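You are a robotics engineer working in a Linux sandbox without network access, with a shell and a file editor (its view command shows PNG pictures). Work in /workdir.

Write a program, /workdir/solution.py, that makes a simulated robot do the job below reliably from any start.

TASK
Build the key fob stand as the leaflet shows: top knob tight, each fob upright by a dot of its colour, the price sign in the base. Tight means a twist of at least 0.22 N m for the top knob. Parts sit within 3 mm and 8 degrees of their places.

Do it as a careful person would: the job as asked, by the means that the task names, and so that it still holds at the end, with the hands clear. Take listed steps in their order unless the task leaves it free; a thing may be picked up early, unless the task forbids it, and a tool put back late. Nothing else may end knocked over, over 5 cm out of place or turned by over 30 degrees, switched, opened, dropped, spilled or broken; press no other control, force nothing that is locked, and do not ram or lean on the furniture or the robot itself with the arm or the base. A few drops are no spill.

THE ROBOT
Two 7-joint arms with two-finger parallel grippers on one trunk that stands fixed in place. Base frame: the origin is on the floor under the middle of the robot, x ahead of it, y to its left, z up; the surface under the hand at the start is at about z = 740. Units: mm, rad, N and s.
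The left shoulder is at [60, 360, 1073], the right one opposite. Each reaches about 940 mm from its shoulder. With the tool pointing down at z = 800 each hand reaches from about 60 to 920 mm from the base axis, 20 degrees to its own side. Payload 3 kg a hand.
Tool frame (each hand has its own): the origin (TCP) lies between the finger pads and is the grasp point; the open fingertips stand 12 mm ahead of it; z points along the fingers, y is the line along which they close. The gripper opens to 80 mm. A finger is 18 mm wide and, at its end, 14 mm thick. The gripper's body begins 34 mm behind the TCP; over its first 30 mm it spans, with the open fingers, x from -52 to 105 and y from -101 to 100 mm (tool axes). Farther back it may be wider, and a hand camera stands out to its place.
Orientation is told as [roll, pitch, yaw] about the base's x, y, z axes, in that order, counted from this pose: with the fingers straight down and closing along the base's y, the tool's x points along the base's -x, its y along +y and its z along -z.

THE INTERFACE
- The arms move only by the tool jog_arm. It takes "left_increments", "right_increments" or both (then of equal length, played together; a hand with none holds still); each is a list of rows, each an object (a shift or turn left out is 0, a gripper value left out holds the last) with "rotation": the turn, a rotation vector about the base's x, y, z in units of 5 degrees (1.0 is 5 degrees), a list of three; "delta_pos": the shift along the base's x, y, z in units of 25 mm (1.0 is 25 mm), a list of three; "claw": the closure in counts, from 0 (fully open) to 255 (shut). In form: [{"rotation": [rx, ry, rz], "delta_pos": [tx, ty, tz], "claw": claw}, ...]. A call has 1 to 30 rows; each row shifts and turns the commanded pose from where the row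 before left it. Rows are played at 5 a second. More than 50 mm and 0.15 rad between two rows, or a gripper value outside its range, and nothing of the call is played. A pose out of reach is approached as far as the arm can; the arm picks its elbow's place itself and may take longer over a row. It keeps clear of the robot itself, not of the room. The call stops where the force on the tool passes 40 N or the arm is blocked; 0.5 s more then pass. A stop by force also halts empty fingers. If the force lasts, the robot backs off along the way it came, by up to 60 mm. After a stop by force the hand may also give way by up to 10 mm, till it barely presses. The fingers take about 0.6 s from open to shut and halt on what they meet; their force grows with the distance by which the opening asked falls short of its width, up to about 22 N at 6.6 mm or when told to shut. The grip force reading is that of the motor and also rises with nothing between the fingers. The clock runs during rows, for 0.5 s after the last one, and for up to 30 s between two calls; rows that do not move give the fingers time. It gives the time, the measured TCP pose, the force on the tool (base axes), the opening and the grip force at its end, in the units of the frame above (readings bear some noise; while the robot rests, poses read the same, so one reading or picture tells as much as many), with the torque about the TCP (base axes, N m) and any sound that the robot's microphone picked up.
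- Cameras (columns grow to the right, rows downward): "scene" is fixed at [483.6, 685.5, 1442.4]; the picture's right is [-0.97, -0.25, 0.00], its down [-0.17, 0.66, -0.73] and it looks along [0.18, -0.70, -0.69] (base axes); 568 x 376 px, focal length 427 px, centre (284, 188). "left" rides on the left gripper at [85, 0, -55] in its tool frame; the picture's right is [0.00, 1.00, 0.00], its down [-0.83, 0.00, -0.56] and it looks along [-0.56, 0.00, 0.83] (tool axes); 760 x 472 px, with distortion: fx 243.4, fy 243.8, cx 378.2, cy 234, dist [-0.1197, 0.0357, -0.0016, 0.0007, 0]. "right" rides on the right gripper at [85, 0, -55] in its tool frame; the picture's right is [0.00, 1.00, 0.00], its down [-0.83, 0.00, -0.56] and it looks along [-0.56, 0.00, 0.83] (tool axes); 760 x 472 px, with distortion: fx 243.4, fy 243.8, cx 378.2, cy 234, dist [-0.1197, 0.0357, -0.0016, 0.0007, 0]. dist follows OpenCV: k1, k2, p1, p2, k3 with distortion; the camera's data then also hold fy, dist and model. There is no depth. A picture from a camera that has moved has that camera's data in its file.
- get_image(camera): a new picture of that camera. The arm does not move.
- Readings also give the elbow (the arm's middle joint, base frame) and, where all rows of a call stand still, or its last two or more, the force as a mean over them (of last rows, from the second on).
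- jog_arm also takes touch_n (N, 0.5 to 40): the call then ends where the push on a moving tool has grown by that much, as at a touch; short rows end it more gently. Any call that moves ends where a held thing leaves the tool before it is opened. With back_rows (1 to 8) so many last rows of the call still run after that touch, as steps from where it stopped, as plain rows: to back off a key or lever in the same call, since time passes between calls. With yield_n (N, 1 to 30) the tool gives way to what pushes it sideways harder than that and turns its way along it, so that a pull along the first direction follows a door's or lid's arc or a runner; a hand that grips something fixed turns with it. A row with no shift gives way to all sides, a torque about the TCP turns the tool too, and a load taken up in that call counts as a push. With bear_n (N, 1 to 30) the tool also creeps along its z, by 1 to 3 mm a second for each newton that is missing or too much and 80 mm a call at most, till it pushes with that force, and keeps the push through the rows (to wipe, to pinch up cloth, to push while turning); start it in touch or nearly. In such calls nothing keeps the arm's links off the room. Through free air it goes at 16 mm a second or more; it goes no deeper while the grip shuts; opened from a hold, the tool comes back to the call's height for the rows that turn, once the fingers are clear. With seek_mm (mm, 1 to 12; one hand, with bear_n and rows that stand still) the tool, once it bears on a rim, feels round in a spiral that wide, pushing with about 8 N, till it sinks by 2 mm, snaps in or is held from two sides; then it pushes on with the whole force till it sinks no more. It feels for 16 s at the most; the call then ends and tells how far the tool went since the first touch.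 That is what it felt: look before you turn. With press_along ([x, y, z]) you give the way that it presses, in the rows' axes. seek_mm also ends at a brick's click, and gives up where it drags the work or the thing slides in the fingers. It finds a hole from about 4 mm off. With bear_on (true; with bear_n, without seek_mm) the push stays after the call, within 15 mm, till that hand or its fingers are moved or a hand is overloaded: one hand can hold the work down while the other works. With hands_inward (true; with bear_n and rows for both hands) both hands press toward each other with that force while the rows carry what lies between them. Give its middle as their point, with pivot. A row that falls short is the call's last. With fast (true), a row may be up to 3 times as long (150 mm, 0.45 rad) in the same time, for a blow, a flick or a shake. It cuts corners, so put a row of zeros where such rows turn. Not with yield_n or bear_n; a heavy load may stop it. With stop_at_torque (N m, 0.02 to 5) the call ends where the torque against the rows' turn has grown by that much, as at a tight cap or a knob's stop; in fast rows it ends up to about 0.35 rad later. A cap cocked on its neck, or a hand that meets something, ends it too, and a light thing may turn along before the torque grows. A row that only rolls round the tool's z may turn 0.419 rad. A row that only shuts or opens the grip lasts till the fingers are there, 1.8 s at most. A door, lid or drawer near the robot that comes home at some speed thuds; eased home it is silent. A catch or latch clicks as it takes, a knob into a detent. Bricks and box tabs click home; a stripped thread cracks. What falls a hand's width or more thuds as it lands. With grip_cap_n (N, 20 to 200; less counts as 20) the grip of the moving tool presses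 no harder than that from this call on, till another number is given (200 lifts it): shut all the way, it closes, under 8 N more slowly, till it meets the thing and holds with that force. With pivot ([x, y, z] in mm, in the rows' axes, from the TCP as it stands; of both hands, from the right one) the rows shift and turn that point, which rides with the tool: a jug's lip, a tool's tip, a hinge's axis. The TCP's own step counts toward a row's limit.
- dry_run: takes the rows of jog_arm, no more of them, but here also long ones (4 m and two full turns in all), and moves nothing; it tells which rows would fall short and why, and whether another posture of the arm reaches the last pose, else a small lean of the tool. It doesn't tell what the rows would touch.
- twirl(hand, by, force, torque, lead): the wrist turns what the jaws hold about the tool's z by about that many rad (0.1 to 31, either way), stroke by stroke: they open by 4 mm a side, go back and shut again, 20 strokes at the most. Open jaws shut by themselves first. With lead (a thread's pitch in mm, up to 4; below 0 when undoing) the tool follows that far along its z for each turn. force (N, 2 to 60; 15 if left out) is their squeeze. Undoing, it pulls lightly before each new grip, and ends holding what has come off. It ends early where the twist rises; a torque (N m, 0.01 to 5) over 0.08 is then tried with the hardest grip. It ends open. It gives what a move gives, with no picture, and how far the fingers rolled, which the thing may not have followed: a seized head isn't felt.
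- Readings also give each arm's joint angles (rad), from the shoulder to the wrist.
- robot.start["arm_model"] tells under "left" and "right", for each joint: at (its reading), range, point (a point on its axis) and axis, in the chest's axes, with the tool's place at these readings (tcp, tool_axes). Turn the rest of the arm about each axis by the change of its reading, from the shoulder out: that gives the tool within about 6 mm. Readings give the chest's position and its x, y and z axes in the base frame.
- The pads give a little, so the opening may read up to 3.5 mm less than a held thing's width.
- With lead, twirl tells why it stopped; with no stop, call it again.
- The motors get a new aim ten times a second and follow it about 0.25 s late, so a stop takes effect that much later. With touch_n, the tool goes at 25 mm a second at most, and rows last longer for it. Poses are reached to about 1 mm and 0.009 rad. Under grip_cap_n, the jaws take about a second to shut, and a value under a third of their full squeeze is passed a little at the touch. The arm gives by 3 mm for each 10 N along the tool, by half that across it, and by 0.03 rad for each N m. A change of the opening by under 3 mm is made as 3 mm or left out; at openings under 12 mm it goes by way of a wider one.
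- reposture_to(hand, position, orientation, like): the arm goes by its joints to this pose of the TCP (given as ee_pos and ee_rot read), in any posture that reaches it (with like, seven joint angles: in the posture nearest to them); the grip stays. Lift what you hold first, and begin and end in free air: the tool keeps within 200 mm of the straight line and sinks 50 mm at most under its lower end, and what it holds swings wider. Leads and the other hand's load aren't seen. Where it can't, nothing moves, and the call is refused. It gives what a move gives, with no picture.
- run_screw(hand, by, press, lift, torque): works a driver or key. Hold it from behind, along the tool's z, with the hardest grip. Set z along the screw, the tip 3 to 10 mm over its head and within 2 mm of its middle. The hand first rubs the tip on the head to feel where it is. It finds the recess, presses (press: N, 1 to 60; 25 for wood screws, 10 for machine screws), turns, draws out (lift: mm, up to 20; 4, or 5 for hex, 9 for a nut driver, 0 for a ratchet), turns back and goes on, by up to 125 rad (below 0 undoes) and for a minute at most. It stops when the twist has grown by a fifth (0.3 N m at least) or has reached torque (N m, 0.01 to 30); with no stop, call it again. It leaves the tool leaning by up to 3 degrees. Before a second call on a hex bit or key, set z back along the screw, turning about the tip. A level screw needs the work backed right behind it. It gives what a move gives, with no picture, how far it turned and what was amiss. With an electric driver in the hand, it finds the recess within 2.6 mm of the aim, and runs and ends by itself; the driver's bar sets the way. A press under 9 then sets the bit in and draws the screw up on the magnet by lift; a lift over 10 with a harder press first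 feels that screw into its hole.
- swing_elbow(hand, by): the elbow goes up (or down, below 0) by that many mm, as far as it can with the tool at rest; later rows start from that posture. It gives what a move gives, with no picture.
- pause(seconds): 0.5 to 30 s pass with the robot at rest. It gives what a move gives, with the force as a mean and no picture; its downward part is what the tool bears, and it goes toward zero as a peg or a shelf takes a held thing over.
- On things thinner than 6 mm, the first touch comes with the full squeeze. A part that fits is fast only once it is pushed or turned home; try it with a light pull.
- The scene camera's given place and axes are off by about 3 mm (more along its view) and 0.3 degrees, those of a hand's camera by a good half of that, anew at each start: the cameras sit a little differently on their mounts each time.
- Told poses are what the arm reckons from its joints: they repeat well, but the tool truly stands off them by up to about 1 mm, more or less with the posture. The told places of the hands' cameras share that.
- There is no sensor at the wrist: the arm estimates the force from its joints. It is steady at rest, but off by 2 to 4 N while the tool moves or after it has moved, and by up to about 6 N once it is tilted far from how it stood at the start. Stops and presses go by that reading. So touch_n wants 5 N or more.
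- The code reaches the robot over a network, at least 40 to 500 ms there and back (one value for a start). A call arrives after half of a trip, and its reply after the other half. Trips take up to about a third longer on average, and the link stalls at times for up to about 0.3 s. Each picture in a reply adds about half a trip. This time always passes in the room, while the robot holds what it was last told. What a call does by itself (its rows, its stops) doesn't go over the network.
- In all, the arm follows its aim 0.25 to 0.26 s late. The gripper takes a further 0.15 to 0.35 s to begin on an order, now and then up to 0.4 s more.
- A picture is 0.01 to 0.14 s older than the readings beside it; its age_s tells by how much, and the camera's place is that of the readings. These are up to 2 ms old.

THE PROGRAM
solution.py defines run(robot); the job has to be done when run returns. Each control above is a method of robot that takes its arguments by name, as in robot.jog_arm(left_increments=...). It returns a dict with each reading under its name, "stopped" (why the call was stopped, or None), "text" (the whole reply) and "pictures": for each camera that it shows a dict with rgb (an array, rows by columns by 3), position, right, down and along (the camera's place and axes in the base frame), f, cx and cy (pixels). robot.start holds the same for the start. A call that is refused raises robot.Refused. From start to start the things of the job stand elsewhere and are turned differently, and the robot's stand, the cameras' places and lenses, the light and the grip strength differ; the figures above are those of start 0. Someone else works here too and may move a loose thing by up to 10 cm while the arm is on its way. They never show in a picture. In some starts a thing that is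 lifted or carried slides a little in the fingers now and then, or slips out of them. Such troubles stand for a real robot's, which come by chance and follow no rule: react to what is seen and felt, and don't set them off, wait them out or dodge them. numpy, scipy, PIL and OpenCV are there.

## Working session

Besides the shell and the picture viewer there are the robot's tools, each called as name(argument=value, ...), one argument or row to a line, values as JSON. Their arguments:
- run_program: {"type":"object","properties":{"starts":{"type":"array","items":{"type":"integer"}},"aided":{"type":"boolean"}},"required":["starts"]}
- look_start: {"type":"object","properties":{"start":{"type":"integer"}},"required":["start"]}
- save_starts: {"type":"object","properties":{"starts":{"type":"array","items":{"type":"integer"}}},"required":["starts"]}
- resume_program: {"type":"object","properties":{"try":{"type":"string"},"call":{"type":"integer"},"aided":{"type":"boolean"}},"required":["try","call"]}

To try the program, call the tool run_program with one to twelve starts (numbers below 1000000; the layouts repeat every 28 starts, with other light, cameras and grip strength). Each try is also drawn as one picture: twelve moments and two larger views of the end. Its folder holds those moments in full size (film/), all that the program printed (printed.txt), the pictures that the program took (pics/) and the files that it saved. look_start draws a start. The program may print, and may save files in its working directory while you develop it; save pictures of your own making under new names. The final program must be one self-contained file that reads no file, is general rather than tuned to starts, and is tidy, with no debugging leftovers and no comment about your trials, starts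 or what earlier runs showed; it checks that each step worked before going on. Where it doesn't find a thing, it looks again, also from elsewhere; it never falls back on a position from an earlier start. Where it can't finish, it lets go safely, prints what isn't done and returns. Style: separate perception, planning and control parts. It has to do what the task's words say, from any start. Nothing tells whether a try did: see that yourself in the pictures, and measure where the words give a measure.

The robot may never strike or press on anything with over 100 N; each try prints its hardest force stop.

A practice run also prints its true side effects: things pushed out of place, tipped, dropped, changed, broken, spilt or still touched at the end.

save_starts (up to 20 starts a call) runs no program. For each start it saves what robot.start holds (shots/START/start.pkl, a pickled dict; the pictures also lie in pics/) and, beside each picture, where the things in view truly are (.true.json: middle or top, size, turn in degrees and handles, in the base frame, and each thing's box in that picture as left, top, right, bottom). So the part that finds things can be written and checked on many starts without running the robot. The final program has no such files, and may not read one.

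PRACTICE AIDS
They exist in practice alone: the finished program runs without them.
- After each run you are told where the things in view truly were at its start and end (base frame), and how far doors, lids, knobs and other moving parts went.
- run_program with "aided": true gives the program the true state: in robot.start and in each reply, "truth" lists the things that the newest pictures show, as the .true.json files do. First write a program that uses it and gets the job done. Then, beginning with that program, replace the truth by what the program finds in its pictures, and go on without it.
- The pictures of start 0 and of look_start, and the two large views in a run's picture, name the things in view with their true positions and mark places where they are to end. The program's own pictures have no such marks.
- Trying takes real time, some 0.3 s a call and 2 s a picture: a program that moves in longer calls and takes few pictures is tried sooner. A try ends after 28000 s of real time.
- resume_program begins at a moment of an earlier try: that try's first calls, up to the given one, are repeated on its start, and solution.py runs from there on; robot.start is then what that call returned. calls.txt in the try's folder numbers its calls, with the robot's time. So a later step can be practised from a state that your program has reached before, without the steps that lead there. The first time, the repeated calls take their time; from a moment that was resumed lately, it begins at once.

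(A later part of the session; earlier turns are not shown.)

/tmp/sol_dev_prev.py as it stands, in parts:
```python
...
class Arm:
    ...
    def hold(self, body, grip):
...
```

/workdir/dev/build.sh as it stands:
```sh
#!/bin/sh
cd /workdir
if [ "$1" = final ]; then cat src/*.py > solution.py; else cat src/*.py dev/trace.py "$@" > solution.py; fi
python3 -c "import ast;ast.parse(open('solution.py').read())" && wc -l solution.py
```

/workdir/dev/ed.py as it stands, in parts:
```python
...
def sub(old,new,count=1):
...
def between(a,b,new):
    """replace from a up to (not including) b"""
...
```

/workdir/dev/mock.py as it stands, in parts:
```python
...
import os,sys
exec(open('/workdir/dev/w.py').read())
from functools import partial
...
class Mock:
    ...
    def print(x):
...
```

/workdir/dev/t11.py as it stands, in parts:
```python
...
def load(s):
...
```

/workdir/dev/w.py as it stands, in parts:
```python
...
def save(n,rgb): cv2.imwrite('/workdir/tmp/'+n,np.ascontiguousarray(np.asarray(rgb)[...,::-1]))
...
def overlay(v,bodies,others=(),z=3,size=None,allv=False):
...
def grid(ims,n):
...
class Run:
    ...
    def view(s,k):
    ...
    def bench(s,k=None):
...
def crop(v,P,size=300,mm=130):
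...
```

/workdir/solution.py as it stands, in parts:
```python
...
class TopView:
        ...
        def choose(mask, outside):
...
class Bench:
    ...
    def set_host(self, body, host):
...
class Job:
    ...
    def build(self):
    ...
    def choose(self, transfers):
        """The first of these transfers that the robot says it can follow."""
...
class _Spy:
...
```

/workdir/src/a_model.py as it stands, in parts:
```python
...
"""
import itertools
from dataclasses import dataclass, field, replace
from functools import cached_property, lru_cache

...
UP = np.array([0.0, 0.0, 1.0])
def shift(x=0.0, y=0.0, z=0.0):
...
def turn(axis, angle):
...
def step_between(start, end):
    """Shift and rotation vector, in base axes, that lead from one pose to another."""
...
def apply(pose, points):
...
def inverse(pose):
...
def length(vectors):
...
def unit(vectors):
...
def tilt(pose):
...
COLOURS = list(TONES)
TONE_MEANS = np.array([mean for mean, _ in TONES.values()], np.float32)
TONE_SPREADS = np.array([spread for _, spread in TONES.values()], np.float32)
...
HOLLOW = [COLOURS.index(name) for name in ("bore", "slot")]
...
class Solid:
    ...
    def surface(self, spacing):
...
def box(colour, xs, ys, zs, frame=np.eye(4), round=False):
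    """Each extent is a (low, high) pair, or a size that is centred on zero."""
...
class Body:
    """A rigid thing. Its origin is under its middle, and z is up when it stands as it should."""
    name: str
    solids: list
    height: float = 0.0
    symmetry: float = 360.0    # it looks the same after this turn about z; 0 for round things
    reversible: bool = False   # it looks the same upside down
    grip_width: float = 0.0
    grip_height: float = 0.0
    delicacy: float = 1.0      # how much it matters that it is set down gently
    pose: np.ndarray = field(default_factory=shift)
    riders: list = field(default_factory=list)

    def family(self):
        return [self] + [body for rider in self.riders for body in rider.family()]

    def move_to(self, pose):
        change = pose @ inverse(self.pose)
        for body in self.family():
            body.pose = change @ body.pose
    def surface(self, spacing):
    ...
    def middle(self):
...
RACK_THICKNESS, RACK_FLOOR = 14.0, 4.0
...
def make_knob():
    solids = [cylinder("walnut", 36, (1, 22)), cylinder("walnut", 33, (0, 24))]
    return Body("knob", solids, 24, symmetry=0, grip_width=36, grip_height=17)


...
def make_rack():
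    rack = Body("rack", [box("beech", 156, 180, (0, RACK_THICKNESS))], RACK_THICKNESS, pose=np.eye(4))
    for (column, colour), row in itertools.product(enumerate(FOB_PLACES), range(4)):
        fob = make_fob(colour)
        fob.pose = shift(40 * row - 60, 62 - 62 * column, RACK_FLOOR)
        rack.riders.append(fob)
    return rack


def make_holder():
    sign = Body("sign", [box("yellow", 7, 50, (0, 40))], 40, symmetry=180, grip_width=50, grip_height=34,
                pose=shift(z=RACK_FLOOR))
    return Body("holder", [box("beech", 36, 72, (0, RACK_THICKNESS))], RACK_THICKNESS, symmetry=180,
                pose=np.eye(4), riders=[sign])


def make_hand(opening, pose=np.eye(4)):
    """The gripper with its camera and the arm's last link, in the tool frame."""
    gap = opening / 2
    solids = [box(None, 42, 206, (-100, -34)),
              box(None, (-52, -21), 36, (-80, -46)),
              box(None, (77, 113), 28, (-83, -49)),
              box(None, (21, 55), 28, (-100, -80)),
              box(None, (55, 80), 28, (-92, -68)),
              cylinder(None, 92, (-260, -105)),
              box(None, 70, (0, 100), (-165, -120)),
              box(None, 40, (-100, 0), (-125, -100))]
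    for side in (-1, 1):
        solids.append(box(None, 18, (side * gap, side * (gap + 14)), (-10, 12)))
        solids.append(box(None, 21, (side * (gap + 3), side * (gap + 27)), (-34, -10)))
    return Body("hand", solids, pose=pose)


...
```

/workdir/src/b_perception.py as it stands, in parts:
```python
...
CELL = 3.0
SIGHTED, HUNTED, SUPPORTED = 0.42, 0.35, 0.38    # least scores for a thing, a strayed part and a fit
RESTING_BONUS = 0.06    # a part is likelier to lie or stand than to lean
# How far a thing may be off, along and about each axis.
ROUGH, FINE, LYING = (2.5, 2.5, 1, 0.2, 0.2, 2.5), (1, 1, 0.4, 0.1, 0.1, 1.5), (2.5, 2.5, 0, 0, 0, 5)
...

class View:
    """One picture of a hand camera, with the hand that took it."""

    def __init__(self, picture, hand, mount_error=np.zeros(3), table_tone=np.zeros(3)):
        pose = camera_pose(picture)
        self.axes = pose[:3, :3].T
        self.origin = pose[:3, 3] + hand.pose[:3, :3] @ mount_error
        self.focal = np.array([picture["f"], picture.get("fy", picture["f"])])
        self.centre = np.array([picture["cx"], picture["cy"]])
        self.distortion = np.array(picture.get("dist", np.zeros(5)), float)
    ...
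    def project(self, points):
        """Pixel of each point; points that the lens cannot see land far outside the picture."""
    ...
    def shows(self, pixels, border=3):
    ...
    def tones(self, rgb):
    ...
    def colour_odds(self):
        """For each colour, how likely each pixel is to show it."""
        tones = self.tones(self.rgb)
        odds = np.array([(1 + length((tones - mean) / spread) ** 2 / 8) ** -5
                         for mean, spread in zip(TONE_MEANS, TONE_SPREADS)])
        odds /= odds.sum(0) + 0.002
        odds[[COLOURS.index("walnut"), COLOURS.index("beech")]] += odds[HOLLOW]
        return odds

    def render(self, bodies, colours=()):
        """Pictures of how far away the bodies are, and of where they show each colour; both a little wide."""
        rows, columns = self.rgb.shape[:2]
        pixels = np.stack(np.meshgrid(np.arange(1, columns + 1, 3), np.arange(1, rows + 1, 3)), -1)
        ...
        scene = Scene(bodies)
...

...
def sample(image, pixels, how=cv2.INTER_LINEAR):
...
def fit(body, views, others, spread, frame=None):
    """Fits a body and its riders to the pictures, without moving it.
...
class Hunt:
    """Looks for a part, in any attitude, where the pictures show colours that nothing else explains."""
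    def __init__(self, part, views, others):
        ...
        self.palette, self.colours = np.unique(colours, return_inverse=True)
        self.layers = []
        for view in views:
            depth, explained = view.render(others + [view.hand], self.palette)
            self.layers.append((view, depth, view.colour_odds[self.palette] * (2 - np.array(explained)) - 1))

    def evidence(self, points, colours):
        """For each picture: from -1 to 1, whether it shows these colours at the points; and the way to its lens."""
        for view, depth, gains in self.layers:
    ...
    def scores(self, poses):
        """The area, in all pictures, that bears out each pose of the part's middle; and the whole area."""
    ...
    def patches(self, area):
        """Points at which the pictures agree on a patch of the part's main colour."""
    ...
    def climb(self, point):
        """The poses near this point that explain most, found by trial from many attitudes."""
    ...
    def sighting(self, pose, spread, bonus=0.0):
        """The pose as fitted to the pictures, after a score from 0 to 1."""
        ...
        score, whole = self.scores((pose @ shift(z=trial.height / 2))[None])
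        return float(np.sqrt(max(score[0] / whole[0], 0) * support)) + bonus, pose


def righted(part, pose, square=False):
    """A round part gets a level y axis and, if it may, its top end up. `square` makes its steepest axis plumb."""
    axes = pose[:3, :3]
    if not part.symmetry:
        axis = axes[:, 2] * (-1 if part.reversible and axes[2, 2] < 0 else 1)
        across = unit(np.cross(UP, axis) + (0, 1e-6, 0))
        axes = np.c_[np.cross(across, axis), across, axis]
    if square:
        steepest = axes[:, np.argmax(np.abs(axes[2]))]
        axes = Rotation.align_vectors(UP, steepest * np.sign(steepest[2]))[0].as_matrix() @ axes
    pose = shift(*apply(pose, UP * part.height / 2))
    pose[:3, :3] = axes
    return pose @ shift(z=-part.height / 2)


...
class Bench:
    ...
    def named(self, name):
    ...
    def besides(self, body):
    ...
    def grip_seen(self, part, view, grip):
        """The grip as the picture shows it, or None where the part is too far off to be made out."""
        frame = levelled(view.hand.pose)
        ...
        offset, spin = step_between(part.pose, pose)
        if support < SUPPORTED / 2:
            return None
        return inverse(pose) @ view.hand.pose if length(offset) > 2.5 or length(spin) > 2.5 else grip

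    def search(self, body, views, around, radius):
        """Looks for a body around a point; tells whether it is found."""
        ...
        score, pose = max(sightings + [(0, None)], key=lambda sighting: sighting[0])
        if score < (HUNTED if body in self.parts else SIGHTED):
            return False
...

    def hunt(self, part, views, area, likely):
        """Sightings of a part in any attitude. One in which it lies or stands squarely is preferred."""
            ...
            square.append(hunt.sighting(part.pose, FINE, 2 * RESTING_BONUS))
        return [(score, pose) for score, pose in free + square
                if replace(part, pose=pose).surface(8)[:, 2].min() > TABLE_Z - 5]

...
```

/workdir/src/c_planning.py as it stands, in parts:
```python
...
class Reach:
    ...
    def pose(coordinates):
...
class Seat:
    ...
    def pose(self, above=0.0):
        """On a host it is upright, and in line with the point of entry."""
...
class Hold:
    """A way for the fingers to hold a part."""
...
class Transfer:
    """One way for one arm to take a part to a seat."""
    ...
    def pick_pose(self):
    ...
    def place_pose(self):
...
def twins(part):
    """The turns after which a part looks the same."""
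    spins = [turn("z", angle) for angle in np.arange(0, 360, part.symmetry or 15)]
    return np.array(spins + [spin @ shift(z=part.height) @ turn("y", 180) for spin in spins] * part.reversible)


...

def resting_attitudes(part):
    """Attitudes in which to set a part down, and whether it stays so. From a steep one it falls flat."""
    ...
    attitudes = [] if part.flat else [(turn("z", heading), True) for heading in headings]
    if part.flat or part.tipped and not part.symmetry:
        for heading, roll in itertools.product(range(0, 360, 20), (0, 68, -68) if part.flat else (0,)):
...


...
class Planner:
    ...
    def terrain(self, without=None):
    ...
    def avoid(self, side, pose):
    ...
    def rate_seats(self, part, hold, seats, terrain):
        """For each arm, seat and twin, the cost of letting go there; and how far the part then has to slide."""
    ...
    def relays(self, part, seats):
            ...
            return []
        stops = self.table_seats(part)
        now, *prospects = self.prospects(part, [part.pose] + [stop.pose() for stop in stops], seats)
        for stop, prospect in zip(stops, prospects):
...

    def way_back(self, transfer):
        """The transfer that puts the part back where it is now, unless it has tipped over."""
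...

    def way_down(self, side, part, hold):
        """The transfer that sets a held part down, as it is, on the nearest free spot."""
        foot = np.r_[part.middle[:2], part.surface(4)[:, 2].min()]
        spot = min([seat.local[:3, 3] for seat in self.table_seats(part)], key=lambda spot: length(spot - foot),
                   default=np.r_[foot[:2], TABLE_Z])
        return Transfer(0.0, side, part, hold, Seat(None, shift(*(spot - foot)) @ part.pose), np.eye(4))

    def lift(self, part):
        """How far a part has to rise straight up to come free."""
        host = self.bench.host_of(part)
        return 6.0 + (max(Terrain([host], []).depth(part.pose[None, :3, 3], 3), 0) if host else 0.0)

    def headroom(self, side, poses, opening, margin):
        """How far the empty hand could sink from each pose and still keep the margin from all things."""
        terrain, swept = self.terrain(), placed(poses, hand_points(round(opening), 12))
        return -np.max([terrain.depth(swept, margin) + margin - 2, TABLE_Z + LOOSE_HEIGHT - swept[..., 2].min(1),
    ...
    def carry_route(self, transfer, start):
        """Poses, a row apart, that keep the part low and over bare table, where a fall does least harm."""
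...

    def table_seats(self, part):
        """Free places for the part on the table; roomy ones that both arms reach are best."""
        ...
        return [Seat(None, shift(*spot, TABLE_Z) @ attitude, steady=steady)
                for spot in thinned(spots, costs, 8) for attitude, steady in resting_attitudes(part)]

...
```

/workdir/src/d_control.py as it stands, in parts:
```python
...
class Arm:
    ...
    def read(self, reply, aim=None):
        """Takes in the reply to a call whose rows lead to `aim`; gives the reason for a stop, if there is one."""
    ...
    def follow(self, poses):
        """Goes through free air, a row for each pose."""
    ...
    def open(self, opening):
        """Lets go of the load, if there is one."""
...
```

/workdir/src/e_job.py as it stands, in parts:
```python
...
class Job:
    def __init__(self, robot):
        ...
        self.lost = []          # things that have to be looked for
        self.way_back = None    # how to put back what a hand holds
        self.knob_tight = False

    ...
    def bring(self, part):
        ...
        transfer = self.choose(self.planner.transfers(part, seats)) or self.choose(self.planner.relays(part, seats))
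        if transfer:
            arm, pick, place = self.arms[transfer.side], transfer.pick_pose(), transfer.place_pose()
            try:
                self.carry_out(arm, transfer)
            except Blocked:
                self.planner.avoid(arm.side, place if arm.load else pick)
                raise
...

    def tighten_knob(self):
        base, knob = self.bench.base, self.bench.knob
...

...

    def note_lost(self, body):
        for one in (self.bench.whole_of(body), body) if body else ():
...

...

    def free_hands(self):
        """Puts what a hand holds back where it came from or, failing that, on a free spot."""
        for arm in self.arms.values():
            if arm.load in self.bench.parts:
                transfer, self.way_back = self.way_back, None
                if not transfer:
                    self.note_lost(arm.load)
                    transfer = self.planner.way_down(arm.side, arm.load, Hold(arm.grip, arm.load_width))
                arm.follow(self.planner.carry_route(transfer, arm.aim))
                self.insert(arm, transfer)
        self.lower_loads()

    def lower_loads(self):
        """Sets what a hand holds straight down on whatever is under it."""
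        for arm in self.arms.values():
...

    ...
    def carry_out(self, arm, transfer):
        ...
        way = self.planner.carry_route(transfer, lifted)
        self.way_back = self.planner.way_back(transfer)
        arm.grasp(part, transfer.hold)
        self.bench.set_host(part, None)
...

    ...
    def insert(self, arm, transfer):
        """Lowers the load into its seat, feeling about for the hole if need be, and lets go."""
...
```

View /workdir/tmp/a.png

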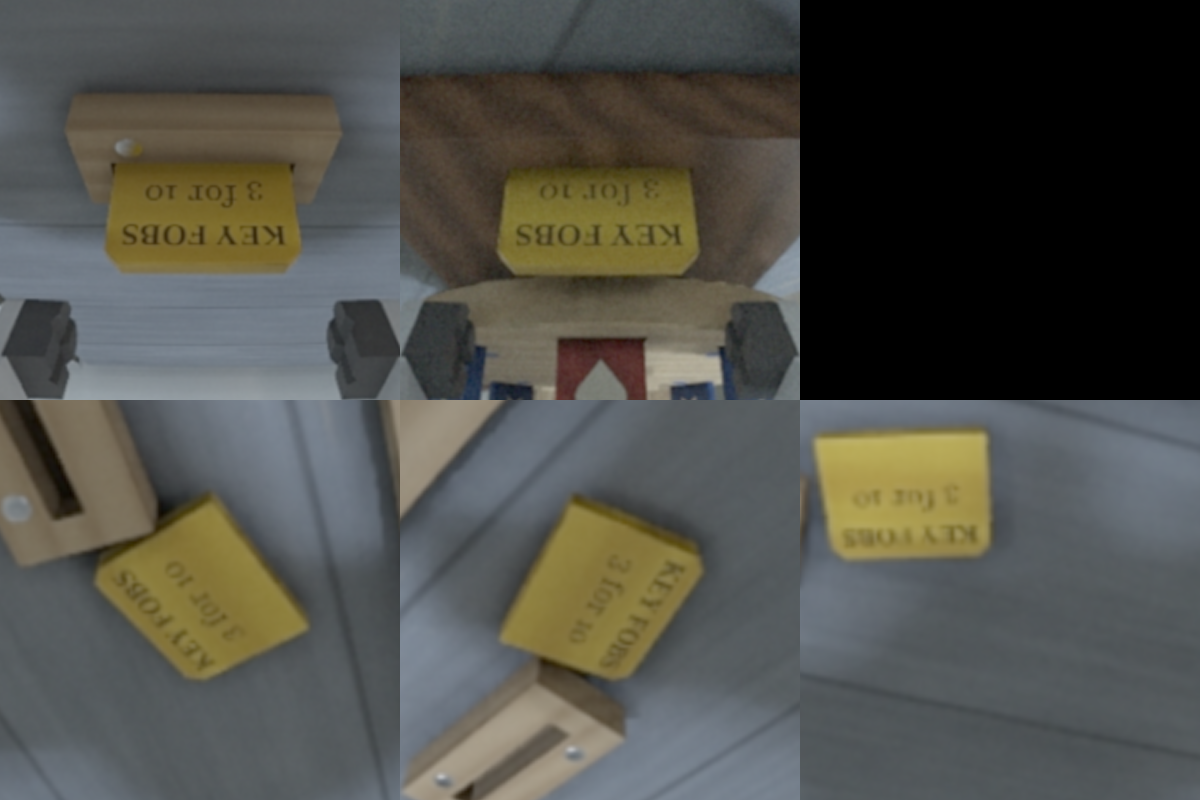

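```bash
cd /workdir && cat > tmp/t1.py <<'EOF'
exec(open('/workdir/dev/w.py').read())
r=Run('022_start56')
for k in (31,35):
    B=r.bench(k); b=B.knob; V=[r.view(i) for i in range(k-2,k+1)]
    H=Hunt(b,V,B.besides(b)); area=np.repeat(b.middle[:2],2)+np.array([-60,60,-60,60])
    print(H.patches(area))
    print('prior',H.scores((b.pose@shift(z=12))[None]),H.sighting(b.pose,LYING)[0], fit(b,V,B.bodies,LYING)[1])
    for p in H.patches(area):
        P=H.climb(p); print(P[0,:3,3],P[0,:3,2],[x[:2] for x in H.scores(P)])
    for v in V:
        px=v.project(b.middle+UP*8+np.mgrid[-8:9:4,-8:9:4,0:1].reshape(3,-1).T); t=v.tones(sample(v.rgb,px[None]))[0]
        print(t.mean(0),t.std(0),{c:round(float(sample(v.colour_odds[i],px[None]).mean()),2) for i,c in enumerate(COLOURS) if sample(v.colour_odds[i],px[None]).mean()>.03})
EOF
python3 tmp/t1.py; grep -h 'choose.* sign' runs/02*/log.txt | awk '{print $12,$13,$14,$15}' | tr '\n' ';' | cut -c1-900; W=200 dev/lg 022_start66 28 50 q | grep -v ' jog '; cat tmp/mockA.txt
```

```text
[[614.82  61.78 745.  ]]
prior (array([15.97]), array([149.19])) 0.27143585394074476 0.6826008680065446
[615.27  62.2  758.12] [ 0.32 -0.95  0.04] [array([28.58, 28.26]), array([137.3, 145.6])]
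[-0.89  0.41  0.37] [0.04 0.02 0.03] {'walnut': 0.5, 'beech': 0.15, 'orange': 0.12, 'yellow': 0.06, 'red': 0.15, 'bore': 0.05, 'slot': 0.14}
[-0.65  0.37  0.3 ] [0.11 0.03 0.05] {'walnut': 0.68, 'beech': 0.11, 'orange': 0.04, 'yellow': 0.04, 'red': 0.11, 'slot': 0.08}
[-0.41  0.34  0.25] [0.28 0.04 0.07] {'walnut': 0.68, 'beech': 0.1, 'yellow': 0.04, 'red': 0.13, 'slot': 0.04}
[[609.44  61.79 752.  ]]
prior (array([18.03]), array([149.07])) 0.27069676789618086 0.7202109372223546
[615.53  62.25 756.41] [ 0.14 -0.98  0.13] [array([27.95, 27.92]), array([147.07, 148.61])]
[-0.83  0.41  0.36] [0.05 0.02 0.03] {'walnut': 0.5, 'beech': 0.15, 'orange': 0.12, 'yellow': 0.06, 'red': 0.15, 'bore': 0.03, 'slot': 0.13}
[-0.81  0.37  0.31] [0.1  0.03 0.05] {'walnut': 0.65, 'beech': 0.12, 'orange': 0.05, 'yellow': 0.04, 'red': 0.12, 'slot': 0.09}
[-0.32  0.34  0.24] [0.27 0.04 0.06] {'walnut': 0.67, 'beech': 0.1, 'yellow': 0.04, 'red': 0.13}
778. 0. -18. 0.1];778. -0. -18. 168.;778. 0. -18. 167.3];778. 0. -27. 3.7];778. 0. -18. 8.6];778. 0. -18. 7.4];778. 0. -22. -12.4];778. -0. -27. 169.5];778. 0. -18. -6.1];778. -0. -18. 175.9];778. 0. -24. 6.2];778. 0. -18. -8.9];778. 0. -22. 3.4];778. 0. -18. -7.3];778. 0. -27. 2.2];778. 0. -18. 0.4];
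29 = feel [647. 447.6 757.6 0. 38. -60.] -> -0.35
34 pic 10 left
34 fit refine base pic 10 [888.4 57.9 739.6 0 0 -16.5] d [0.13 -0.31 -0.44 -0.02 -0.02 0.24] sup 0.87 pres 0.92
34 fit grip_seen short sleeve pic 10 [887.8 57.5 975.9 -0.2 -0.1 -121.5] d [-0.19 -0.08 10.84 0. -0.03 0.] sup 0.15 pres 
34 fit grip_seen short sleeve pic 10 [890.5 57.7 982.6 -3.5 -2. -121.4] d [2.54 0.12 17.58 -0.04 3.82 0.02] sup 0.24 pres 
34 PRINT Trying again, as the short sleeve has shifted in the fingers.
39 = feel [769.9 -20. 754.7 -0.1 37.9 178.5] -> 3.27
42 > find short sleeve
47 pic 11 right
50 pic 12 right
50 search short sleeve pic 12 2 True [768.6 -19.9 750.] z [-0.0, -0.0, 1.0] xz 0.00 None
50 = better_spot [short sleeve,large tier,long sleeve,..6] -> [838.4 137.9]
10 186s slips 0 relays 1 stand 4 hits [] []
6 206s slips 0 relays 0 stand 5 hits [] []
21 206s slips 0 relays 0 stand 6 hits [] []
```

```bash
cd /workdir && grep -l 'choose.* sign.* 1[67][0-9]\.[0-9]*\] place' runs/02*/log.txt | head -3; cat > tmp/t1.py <<'EOF'
exec(open('/workdir/dev/w.py').read())
import re
r=Run('022_start66'); B=r.bench(10); v=r.view(10); b=B.named('short sleeve')
ims=[crop(v,b.middle,400,100),overlay(v,[b],B.bodies,size=400)]
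for f in glob.glob('/workdir/runs/02*/log.txt'):
    t=open(f).read()
    if re.search(r'choose.* sign.* 1[67]\d\.\d*\] place',t):
        k=int(re.search(r'fit refine sign pic (\d+)',t)[1]); r=Run(f.split('/')[-2]); ims.append(crop(r.view(k),r.bench(k).sign.middle,400,110)); break
save('a.png',grid(ims,3))
EOF
python3 tmp/t1.py;  W=200 dev/lg 022_start66 26 34 q
```

```text
runs/020_start47/log.txt
runs/021_start55/log.txt
runs/022_start58/log.txt
26 jog l 1 [647.1 446.4 783.5] [0.1 38. -60.] F [-1. -0.2 1.1] Tz -0.01 w 46.1 q [-0.08 0.768 0.094 1.716 -0.702 1.15 -0.592] 
27 pic 9 left
27 fit refine short sleeve pic 9 [647. 447.6 739.6 0 0 -0.] d [0.06 1.36 -0.35 -0.03 -0.01 -0.] sup 0.81 pres 0.95
28 jog l 1 [647.7 447.5 783.5] [0.1 38. -60.] F [-1.2 -0.5 0.9] Tz -0.05 w 46.1 q [-0.08 0.768 0.094 1.714 -0.702 1.15 -0.593] 
29 jog l 6 {t9} [647.3 447.6 757.3] [0.1 38.1 -60.] F [-1.3 -0.7 0.8] Tz 0.01 w 46.1 q [-0.075 0.824 0.086 1.691 -0.71 1.122 -0.574] 
29 = feel [647. 447.6 757.6 0. 38. -60.] -> -0.35
30 jog l 1 [647.3 447.6 757.4] [0.1 38. -60.] F [-1.4 -0.7 0.7] Tz 0.01 w 30.7 q [-0.075 0.822 0.086 1.691 -0.71 1.122 -0.574] 
31 jog l 5 [647.6 447.6 764.2] [0.1 38. -60.] F [-1. -0.9 -0.3] Tz -0.28 w 30.7 q [-0.077 0.81 0.087 1.696 -0.709 1.129 -0.579] 
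32 jog l 30 [832.8 116.8 894.7] [4.9 30.1 -164.1] F [1. -0.9 0.6] Tz -0.07 w 30.4 q [-0.031 0.92 0.475 1.358 -1.019 0.611 -1.939] 
33 jog l 9 [887.9 57.6 982.7] [-0.1 37.9 178.5] F [0.8 0.2 1.4] Tz -0.02 w 30.4 q [0.08 1.047 0.536 0.976 -0.988 0.696 -2.323] 
34 pic 10 left
34 fit refine base pic 10 [888.4 57.9 739.6 0 0 -16.5] d [0.13 -0.31 -0.44 -0.02 -0.02 0.24] sup 0.87 pres 0.92
34 fit grip_seen short sleeve pic 10 [887.8 57.5 975.9 -0.2 -0.1 -121.5] d [-0.19 -0.08 10.84 0. -0.03 0.] sup 0.15 pres 
34 fit grip_seen short sleeve pic 10 [890.5 57.7 982.6 -3.5 -2. -121.4] d [2.54 0.12 17.58 -0.04 3.82 0.02] sup 0.24 pres 
34 PRINT Trying again, as the short sleeve has shifted in the fingers.
```

View /workdir/tmp/a.png

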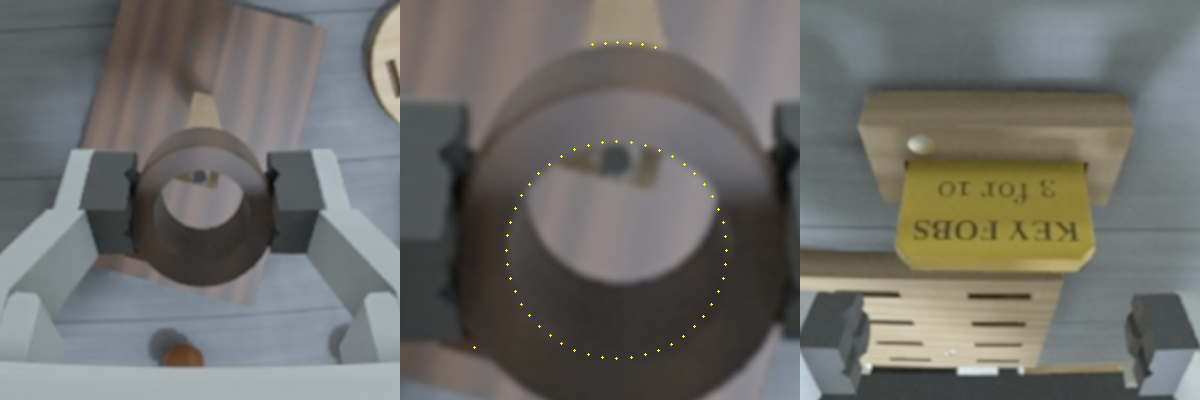

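```bash
cd /workdir && cat > tmp/e1.py <<'EOF'
exec(open('/workdir/dev/ed.py').read())
sub('''    delicacy: float = 1.0      # how much it matters that it is set down gently
''','''    delicacy: float = 1.0      # how much it matters that it is set down gently
    telltales: tuple = ()      # what tells its ends apart: a dark point, a plain point and the way that both face
''')
sub('''    return Body("knob", solids, 24, symmetry=0, grip_width=36, grip_height=17)
''','''    hole = tuple(((0, 0, 0), (x, y, 0), -UP) for x in (-7, 7) for y in (-7, 7))
    return Body("knob", solids, 24, symmetry=0, grip_width=36, grip_height=17, telltales=hole)
''')
between('''def make_holder():''','''def make_hand(''','''def make_sign():
    """Its top corners are cut off, and its heading is printed near the top of each face."""
    solids = [box("yellow", 7, 50, (0, 36)), box("yellow", 7, 42, (36, 40))]
    solids += [box("yellow", 7, 5.6, 5.6, shift(0, y, 36) @ turn("x", 45)) for y in (-21, 21)]
    heading = tuple(((3.5 * side, y, 32.5), (3.5 * side, y, 7.5), (side, 0, 0))
                    for side in (-1, 1) for y in range(-18, 19, 4))
    return Body("sign", solids, 40, symmetry=180, grip_width=50, grip_height=34, telltales=heading)


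def make_holder():
    return Body("holder", [box("beech", 36, 72, (0, RACK_THICKNESS))], RACK_THICKNESS, symmetry=180,
                riders=[replace(make_sign(), pose=shift(z=RACK_FLOOR))])


''')
sub('''RACK_THICKNESS, pose=np.eye(4))''','''RACK_THICKNESS)''')
sub('''class View:
    """One picture of''','''def odds_of_colours(tones):
    """For each colour, how likely each of these tones is to be that colour."""
    odds = np.array([(1 + length((tones - mean) / spread) ** 2 / 8) ** -5
                     for mean, spread in zip(TONE_MEANS, TONE_SPREADS)])
    odds /= odds.sum(0) + 0.002
    odds[[COLOURS.index("walnut"), COLOURS.index("beech")]] += odds[HOLLOW]
    return odds


class View:
    """One picture of''')
between('''        """For each colour, how likely each pixel is to show it."""''','''    def render(''','''        return odds_of_colours(self.tones(self.rgb))

''')
sub('''        self.layers = []
        for view in views:
            depth, explained = view.render(others + [view.hand], self.palette)
            self.layers.append((view, depth, view.colour_odds[self.palette] * (2 - np.array(explained)) - 1))
''','''        self.layers = []
        at_best = np.diag(odds_of_colours(TONE_MEANS))[self.palette, None, None]
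        for view in views:
            depth, explained = view.render(others + [view.hand], self.palette)
            likeness = np.minimum(view.colour_odds[self.palette] / at_best, 1)
            self.layers.append((view, depth, likeness * (2 - np.array(explained)) - 1))
''')
sub('''        return float(np.sqrt(max(score[0] / whole[0], 0) * support)) + bonus, pose
''','''        return float(np.sqrt(max(score[0] / whole[0], 0) * support)) + bonus, pose

    def telltales_seen(self, pose):
        """Above zero where the pictures show the part's dark marks at this pose, below where they lack them."""
        total = 0.0
        for (view, depth, _), (*points, normal) in itertools.product(self.layers, self.part.telltales):
            points = apply(pose, np.array(points))
            pixels, sight = np.int32(np.round(view.project(points))), view.origin - points[0]
            facing = unit(sight) @ pose[:3, :3] @ normal
            if facing > 0.3 and view.shows(pixels).all() and depth[pixels[:, 1], pixels[:, 0]].min() > length(sight) - 15:
                dark, plain = (view.tones(view.rgb[y - 2:y + 3, x - 2:x + 3])[..., 0].min() for x, y in pixels)
                total += facing * (min(plain - dark, 0.5) - 0.25)
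        return total

    def right_way_round(self, pose):
        return max((pose, pose @ end_for_end(self.part)), key=self.telltales_seen)
''')
sub('''def righted(part, pose, square=False):''','''def end_for_end(part):
    return shift(z=part.height) @ turn("y", 180)


def righted(part, pose, square=False):''')
sub('''[spin @ shift(z=part.height) @ turn("y", 180) for spin in spins]''','''[spin @ end_for_end(part) for spin in spins]''')
sub('''        return [(score, pose) for score, pose in free + square
                if''','''        leaning = [(score, pose) for score, pose in free if np.abs(righted(part, pose)[2, :3]).max() < 0.99]
        return [(score, hunt.right_way_round(pose)) for score, pose in leaning + square
                if''')
sub('''        """The grip as the picture shows it, or None where the part is too far off to be made out."""''',
    '''        """The grip as the picture shows it, or None where a flat part has swung too far to be made out."""''')
sub('''        if support < SUPPORTED / 2:
            return None
        return inverse(pose) @ view.hand.pose if length(offset) > 2.5 or length(spin) > 2.5 else grip
''','''        if support >= SUPPORTED and max(length(offset), length(spin)) > 2.5:
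            return inverse(pose) @ view.hand.pose
        return None if part.flat and support < SUPPORTED / 2 else grip
''')
EOF
python3 tmp/e1.py && dev/build.sh && (python3 dev/hunt.py '022_start56' > tmp/h1.txt & python3 dev/hunt.py '022_start6[126]' '021*' > tmp/h2.txt; wait; cat tmp/h1.txt tmp/h2.txt)
```

```text
2221 solution.py
022_start56 knob 2 True [614.8  61.8 758.8] [0.21, -0.97, 0.08] -> True [-0.1 -0.2 -0.8] [ 0.21 -0.98  0.  ] 0.66/0.41 2s
022_start56 knob 3 False [614.8  61.8 758.8] [0.21, -0.97, 0.08] -> True [-0.3 -0.1 -0.8] [ 0.2  -0.98  0.  ] 0.60/0.35 2s
022_start56 knob 4 True [614.6  61.9 758.8] [0.21, -0.98, 0.08] -> True [-0.3 -0.  -0.8] [ 0.2  -0.98  0.  ] 0.60/0.34 2s
022_start56 knob 5 True [614.6  62.  758. ] [0.19, -0.98, 0.0] -> True [-0.2 -0.   0. ] [ 0.19 -0.98  0.  ] 0.60/0.32 2s
022_start56 knob 6 True [614.6  62.  758. ] [0.19, -0.98, 0.0] -> True [-0.3 -0.2  0. ] [ 0.19 -0.98  0.  ] 0.59/0.38 3s
022_start56 knob 7 True [614.5  61.8 758. ] [0.19, -0.98, 0.0] -> True [-0.3 -0.3  0. ] [ 0.2  -0.98  0.  ] 0.61/0.40 3s
022_start56 knob 8 True [614.4  61.9 759.1] [0.22, -0.97, 0.11] -> True [-0.2 -0.5 -1.1] [ 0.21 -0.98  0.  ] 0.60/0.37 4s
022_start56 knob 2 True [548.6   4.2 752. ] [-0.0, 0.0, 1.0] -> True [-0.   0.1  0. ] [ 0. -0. -1.] 0.70/0.00 1s
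022_start56 knob 2 True [585.6  76.9 752. ] [-0.0, -0.0, 1.0] -> True [-0.  0.  0.] [ 0.  0. -1.] 0.79/0.62 1s
021_start53 long sleeve 2 True [466.6 417.6 767. ] [0.0, -0.0, 1.0] -> True [0.1 0.  0. ] [-0. -0.  1.] 0.79/0.06 4s
021_start62 long sleeve 2 False [913.8 144.3 766.1] [-0.0, 0.0, 1.0] -> True [ 0.2 -0.4  0.9] [-0.  0.  1.] 0.61/0.35 4s
021_start62 long sleeve 3 False [913.8 144.3 766.1] [-0.0, 0.0, 1.0] -> True [ 0.2 -0.5  0.9] [-0.  0.  1.] 0.61/0.06 4s
021_start62 long sleeve 4 False [913.8 144.3 766.1] [-0.0, 0.0, 1.0] -> True [ 0.1 -0.4  0.9] [-0.  0.  1.] 0.62/0.06 7s
021_start62 long sleeve 5 False [913.8 144.3 766.1] [-0.0, 0.0, 1.0] -> True [-0.  -0.4  0.9] [-0.  0.  1.] 0.63/0.06 5s
021_start66 short sleeve 2 True [797.9 -10.2 750. ] [0.0, -0.0, 1.0] -> True [-0. -0.  0.] [ 0. -0.  1.] 0.82/0.39 3s
021_start66 small tier 2 True [ 909.1 -125.9  740.1] [-0.0, -0.0, -1.0] -> True [-0.5 -0.4 14.9] [0. 0. 1.] 0.65/0.06 2s
021_start66 small tier 3 True [ 910.  -125.8  740.2] [-0.0, -0.0, -1.0] -> True [-0.8 -0.3 14.8] [0. 0. 1.] 0.52/0.16 2s
021_start66 small tier 4 True [ 909.7 -125.9  739.7] [-0.0, -0.0, -1.0] -> True [-1.  -0.5 15.3] [0. 0. 1.] 0.53/0.06 3s
022_start61 long sleeve 2 True [854.3 263.9 767. ] [-0.0, -0.0, 1.0] -> True [-0. -0.  0.] [-0. -0.  1.] 0.72/0.06 2s
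022_start62 knob 2 True [609.6 470.9 752. ] [0.0, -0.0, 1.0] -> True [0. 0. 0.] [-0. -0.  1.] 0.78/0.41 2s
022_start62 sign 2 True [ 807.3 -146.3  744.8] [-0.94, -0.34, 0.02] -> True [-0.8 -0.2 -1.3] [ 0.94  0.35 -0.  ] 0.78/0.00 1s
022_start62 sign 3 True [ 807.9 -146.2  744.4] [-0.94, -0.34, 0.05] -> True [-1.1 -0.2 -0.9] [ 0.94  0.35 -0.  ] 0.84/0.00 1s
022_start66 short sleeve 2 True [768.6 -19.9 750. ] [-0.0, -0.0, 1.0] -> True [-0. -0.  0.] [-0. -0.  1.] 0.73/0.43 2s
```

```bash
cd /workdir && cat > tmp/e1.py <<'EOF'
exec(open('/workdir/dev/ed.py').read())
sub('''SIGHTED, HUNTED, SUPPORTED = 0.42, 0.35, 0.38    # least scores for a thing, a strayed part and a fit
''','''SIGHTED, SUPPORTED = 0.42, 0.38     # the least score of a sighting, and the least support of a fit
''')
sub('''        if score < (HUNTED if body in self.parts else SIGHTED):''','''        if score < SIGHTED:''')
sub('''def resting_attitudes(part):''','''def resting_attitudes(part, may_lie):''')
sub('''    if part.flat or part.tipped and not part.symmetry:''','''    if part.flat or may_lie and not part.symmetry:''')
sub('''        stops = self.table_seats(part)
''','''        stops = self.table_seats(part, resting_attitudes(part, part.tipped))
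''')
sub('''    def table_seats(self, part):''','''    def table_seats(self, part, attitudes):''')
sub('''for attitude, steady in resting_attitudes(part)]''','''for attitude, steady in attitudes]''')
between('''    def way_down(self, side, part, hold):''','''    def lift(self, part):''','''    def way_down(self, side, part, hold):
        """The transfer that sets a held part down on a free spot nearby, in an attitude that suits the hold."""
        as_it_is = shift(*-np.r_[part.middle[:2], part.surface(4)[:, 2].min()]) @ part.pose
        seats = self.table_seats(part, resting_attitudes(part, True) + [(as_it_is, False)])
        if not seats:
            return None
        costs = self.rate_seats(part, hold, seats, self.terrain(part))[0][side]
        transfers = [Transfer(cost + 3 * (not seat.steady) + 2 * (tilt(seat.local) > 6), side, part, hold, seat, twin)
                     for seat, row in zip(seats, costs) for twin, cost in zip(twins(part), row) if np.isfinite(cost)]
        for transfer in transfers:
            offset, spin = step_between(part.pose @ hold.pose, transfer.place_pose())
            transfer.cost += length(offset) / 150 + length(spin) / 90
        return min(transfers, key=lambda transfer: transfer.cost, default=None)

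''')
between('''    def free_hands(self):''','''    def lower_loads(self):''','''    def free_hands(self):
        """Puts what a hand holds back where it came from or, failing that, on a free spot."""
        for arm in self.arms.values():
            transfer, arm.way_back = arm.way_back, None
            if arm.load in self.bench.parts and not transfer:
                self.note_lost(arm.load)
                transfer = self.planner.way_down(arm.side, arm.load, Hold(arm.grip, round(arm.load_width)))
            if arm.load and transfer:
                with self.learning(arm, transfer):
                    arm.follow(self.planner.carry_route(transfer, arm.aim))
                    self.insert(arm, transfer)
        self.lower_loads()

''')
between('''        if transfer:
            arm, pick, place''','''    def tighten_knob(self):''','''        if transfer:
            with self.learning(self.arms[transfer.side], transfer):
                self.carry_out(self.arms[transfer.side], transfer)
        return bool(transfer)

''')
sub('''    def note_lost(self, body):''','''    @contextmanager
    def learning(self, arm, transfer):
        """Where the hand is blocked in a transfer, the planner is told to try another way next time."""
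        pick, place = transfer.pick_pose(), transfer.place_pose()
        try:
            yield
        except Blocked:
            self.planner.avoid(arm.side, place if arm.load else pick)
            raise

    def note_lost(self, body):''')
sub('''import itertools
''','''import itertools
from contextlib import contextmanager
''')
sub('''        self.way_back = None    # how to put back what a hand holds
''','''        self.ways_back = {}     # how to put back each part that has been taken up
''')
sub('''        self.way_back = self.planner.way_back(transfer)
''','''        self.ways_back[part] = self.planner.way_back(transfer)
''')
sub('''                self.way_back = None
''','''                del self.ways_back[part]
''')
sub('''            transfer, arm.way_back = arm.way_back, None
''','''            transfer = self.ways_back.pop(arm.load, None)
''')
sub('''            if arm.load and transfer:
''','''            if transfer:
''')
EOF
python3 tmp/e1.py && dev/build.sh; ls dev; grep -n "resume\|def \|^_" dev/resume*.py 2>/dev/null | head -30; sed -n '132,137p' runs/022_start56/calls.txt | cut -c1-200;  sed -n '484,488p' runs/022_start62/calls.txt | cut -c1-200
```

```text
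2236 solution.py
ba1.py
ba2.py
build.sh
col.py
ed.py
ex1.py
ex2.py
ex3.py
ex4.py
ex5.py
ex6.py
ex7.py
ex8.py
ex9.py
exlib.py
fk.py
hunt.py
lg
mock.py
sits.py
skip.py
surv.py
t1.py
t10.py
t11.py
t12.py
t13.py
t14.py
t15.py
t16.py
t17.py
t2.py
t3.py
t4.py
t5.py
t6.py
t7.py
t8.py
t9.py
trace.py
u.py
w.py
132 246.1 s jog_arm
133 247.7 s jog_arm
134 249.3 s jog_arm
135 254.7 s jog_arm
136 254.8 s dry_run
137 258.6 s jog_arm
484 1306.4 s jog_arm
485 1308.5 s jog_arm
486 1310.6 s jog_arm
487 1311.1 s dry_run
488 1314.5 s jog_arm
```

```bash
cd /workdir && cat dev/skip.py; ls runs | grep -v mock | tr '\n' ' ' | cut -c1-1500; python3 - <<'EOF'
import pickle
d=pickle.load(open('/workdir/shots/0/start.pkl','rb')); print(d.keys())
EOF
```

```text
# dev: photograph and skip what has slipped
def _persist(self, step, *arguments):
    for _ in range(4):
        try:
            return step(*arguments)
        except Setback as setback:
            print(str(setback))
            if 'slipped' in str(setback) and 'base' not in str(setback):
                part = arguments[0]
                part.move_to(shift(*part.pose[:2, 3], TABLE_Z))
                if part in self.bench.stack:
                    self.find(part); continue
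                for aside in (0, 60, -60):
                    arm = self.arms['right']; arm.open(80)
                    if self.try_travel(arm, self.planner.viewpoint('right', part.middle, aside, 40, 130)): arm.look()
                return
            self.free_hands()
    raise Setback("tries have failed")
Job.persist = _persist
003_start16 004_start3 005_start3 006_start3 007_start3 008_start3 009_start10 009_start14 009_start19 009_start21 010_start28 010_start29 010_start30 010_start31 010_start32 010_start33 010_start34 010_start35 010_start36 010_start37 010_start38 010_start39 011_start3 012_start28 013_start28 014_start28 015_start40 015_start41 015_start42 015_start43 015_start44 015_start45 015_start46 015_start47 015_start48 015_start49 015_start50 015_start51 016_start43 017_start43 017_start47 018_start28 018_start47 019_start29 019_start43 019_start47 019_start52 020_start29 020_start43 020_start47 020_start52 021_start29 021_start53 021_start54 021_start55 021_start61 021_start62 021_start66 021_start77 022_start56 022_start58 022_start60 022_start61 022_start62 022_start64 022_start66 022_start74 
dict_keys(['stopped', 'text', 't', 'left_ee_pos', 'left_ee_rot', 'left_contact_force', 'left_wrist_torque', 'left_width', 'left_grasp_force', 'left_joint angles', 'left_elbow', 'right_ee_pos', 'right_ee_rot', 'right_contact_force', 'right_wrist_torque', 'right_width', 'right_grasp_force', 'right_joint angles', 'right_elbow', 'chest position', 'chest axes', 'pictures', 'arm_model'])
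```

```bash
cd /workdir && cat > dev/mkresume.py <<'EOF'
"""mkresume.py RUN PIC 'code run instead of the survey' ['stop condition']: builds solution.py for resume_program"""
import sys,pickle,base64,zlib,os,glob
run,k,code=sys.argv[1],int(sys.argv[2]),sys.argv[3]; stop=sys.argv[4] if len(sys.argv)>4 else 'False'
d=pickle.load(open(f'/workdir/runs/{run}/states.pkl','rb')); st=d['states'][k-1]; st.pop('cam'); st['cams']=d['end']['cams']
s0=pickle.load(open('/workdir/shots/0/start.pkl','rb'))
for p in s0['pictures'].values(): p.pop('rgb')
blob=base64.b64encode(zlib.compress(pickle.dumps((s0,st,d['clutter'],d['table']))))
open('/workdir/tmp/resume.py','w').write(f'''
import base64, zlib
_s0, _st, _clutter, _table = pickle.loads(zlib.decompress(base64.b64decode({blob!r})))
_spy = _Spy.__init__
def _spy2(s, r): _spy(s, r); s.start = _s0 | {{a: b for a, b in r.start.items() if a != 'pictures'}}
_Spy.__init__ = _spy2
def _lay(job, part, attitudes):
    """stages a part: sets it down gently in one of these attitudes"""
    t = job.choose(job.planner.transfers(part, job.planner.table_seats(part, attitudes)))
    job.carry_out(job.arms[t.side], t); job.note_lost(part)
def _lying(part): return [a for a in resting_attitudes(part, True) if tilt(a[0]) > 6]
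def _restore(job):
    b = job.bench; b.clutter, b.table = _clutter, _table
    for x, p, h in zip(b.bodies, _st['poses'], _st['hosts']): x.pose = p; b.set_host(x, None if h is None else b.bodies[h])
    for s, a in job.arms.items(): a.camera.to_tool, a.camera.mount_error, a.camera.table_tone = _st['cams'][s]
    for i, x in enumerate(b.bodies):
        if x in b.parts and i not in _st['todo']: job.seated[x] = min(job.seats[x.name], key=lambda s: length(s.pose()[:3, 3] - x.pose[:3, 3]))
    job.knob_tight = _st['tight']
    exec({code!r}, globals() | dict(job=job, b=b))
Job.survey = _restore
_next = Job.next_step
def _next2(job):
    b = job.bench
    if {stop}: raise KeyboardInterrupt
    _next(job)
Job.next_step = _next2
_build = Job.build
def _build2(job):
    try: _build(job)
    except KeyboardInterrupt: print('practice step done')
Job.build = _build2
''')
os.system('/workdir/dev/build.sh /workdir/tmp/resume.py')
EOF
python3 dev/mkresume.py 022_start56 27 'job.note_lost(b.knob)' 'job.knob_tight'
```

```text
2267 solution.py
```

resume_program(
  try="022_start56",
  call=134,
)

```text
start 56: the program ran to its end; ended at 600 s after 126 calls; force stops 0; side effects: none; picture: runs/023_start56/film.png
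truly, at the start (base frame, mm): stand base middle [710.0, -51.0, 847.0], turned -104.0 degrees; short sleeve middle [552.0, -41.0, 750.0], turned -76.0 degrees; long sleeve middle [588.0, 247.0, 767.0], turned -62.0 degrees; orange sleeve middle [688.0, 358.0, 762.0], turned -148.0 degrees; large tier middle [770.0, 176.0, 755.0], turned -16.0 degrees; small tier middle [770.0, -241.0, 755.0], turned -121.0 degrees; red key fob middle [528.0, -184.0, 778.0], turned -104.0 degrees; blue key fob middle [514.0, -244.0, 778.0], turned -104.0 degrees; red key fob middle [567.0, -194.0, 778.0], turned -104.0 degrees; blue key fob middle [552.0, -254.0, 778.0], turned -104.0 degrees; red key fob middle [606.0, -203.0, 778.0], turned -104.0 degrees; blue key fob middle [591.0, -263.0, 778.0], turned -104.0 degrees; red key fob middle [645.0, -213.0, 778.0], turned -104.0 degrees; blue key fob middle [630.0, -273.0, 778.0], turned -104.0 degrees; green key fob middle [499.0, -305.0, 778.0], turned -104.0 degrees; green key fob middle [538.0, -314.0, 778.0], turned -104.0 degrees
truly, at the end (base frame, mm): stand base middle [711.0, -51.0, 847.0], turned -104.0 degrees; long sleeve middle [740.0, -58.0, 841.0], turned -58.0 degrees; orange sleeve middle [740.0, -58.0, 920.0], turned -178.0 degrees; large tier middle [740.0, -58.0, 799.0], turned -14.0 degrees; small tier middle [740.0, -58.0, 883.0], turned -104.0 degrees; red key fob middle [528.0, -184.0, 778.0], turned -104.0 degrees; blue key fob middle [514.0, -244.0, 778.0], turned -104.0 degrees; red key fob middle [567.0, -194.0, 778.0], turned -104.0 degrees; blue key fob middle [552.0, -254.0, 778.0], turned -104.0 degrees; red key fob middle [606.0, -203.0, 778.0], turned -104.0 degrees; blue key fob middle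 [591.0, -263.0, 778.0], turned -104.0 degrees; red key fob middle [645.0, -213.0, 778.0], turned -104.0 degrees; blue key fob middle [630.0, -273.0, 778.0], turned -104.0 degrees; green key fob middle [499.0, -305.0, 778.0], turned -104.0 degrees; green key fob middle [538.0, -314.0, 778.0], turned -104.0 degrees; green key fob middle [577.0, -324.0, 778.0], turned -104.0 degrees
solution.py:912: UserWarning: Gimbal lock detected. Setting third angle to zero since it is not possible to uniquely determine all angles.
  pose, support = fit(body, views, self.bodies, LYING if body.tipped else FINE if self.host_of(body) else ROUGH)
[43] knob has slipped from the fingers.
[125] practice step done
[126] Not done: red fob not in place, red fob not in place, red fob not in place, red fob not in place, blue fob not
calls 126 pics 18 sim 600.5 real 646 heard []
```

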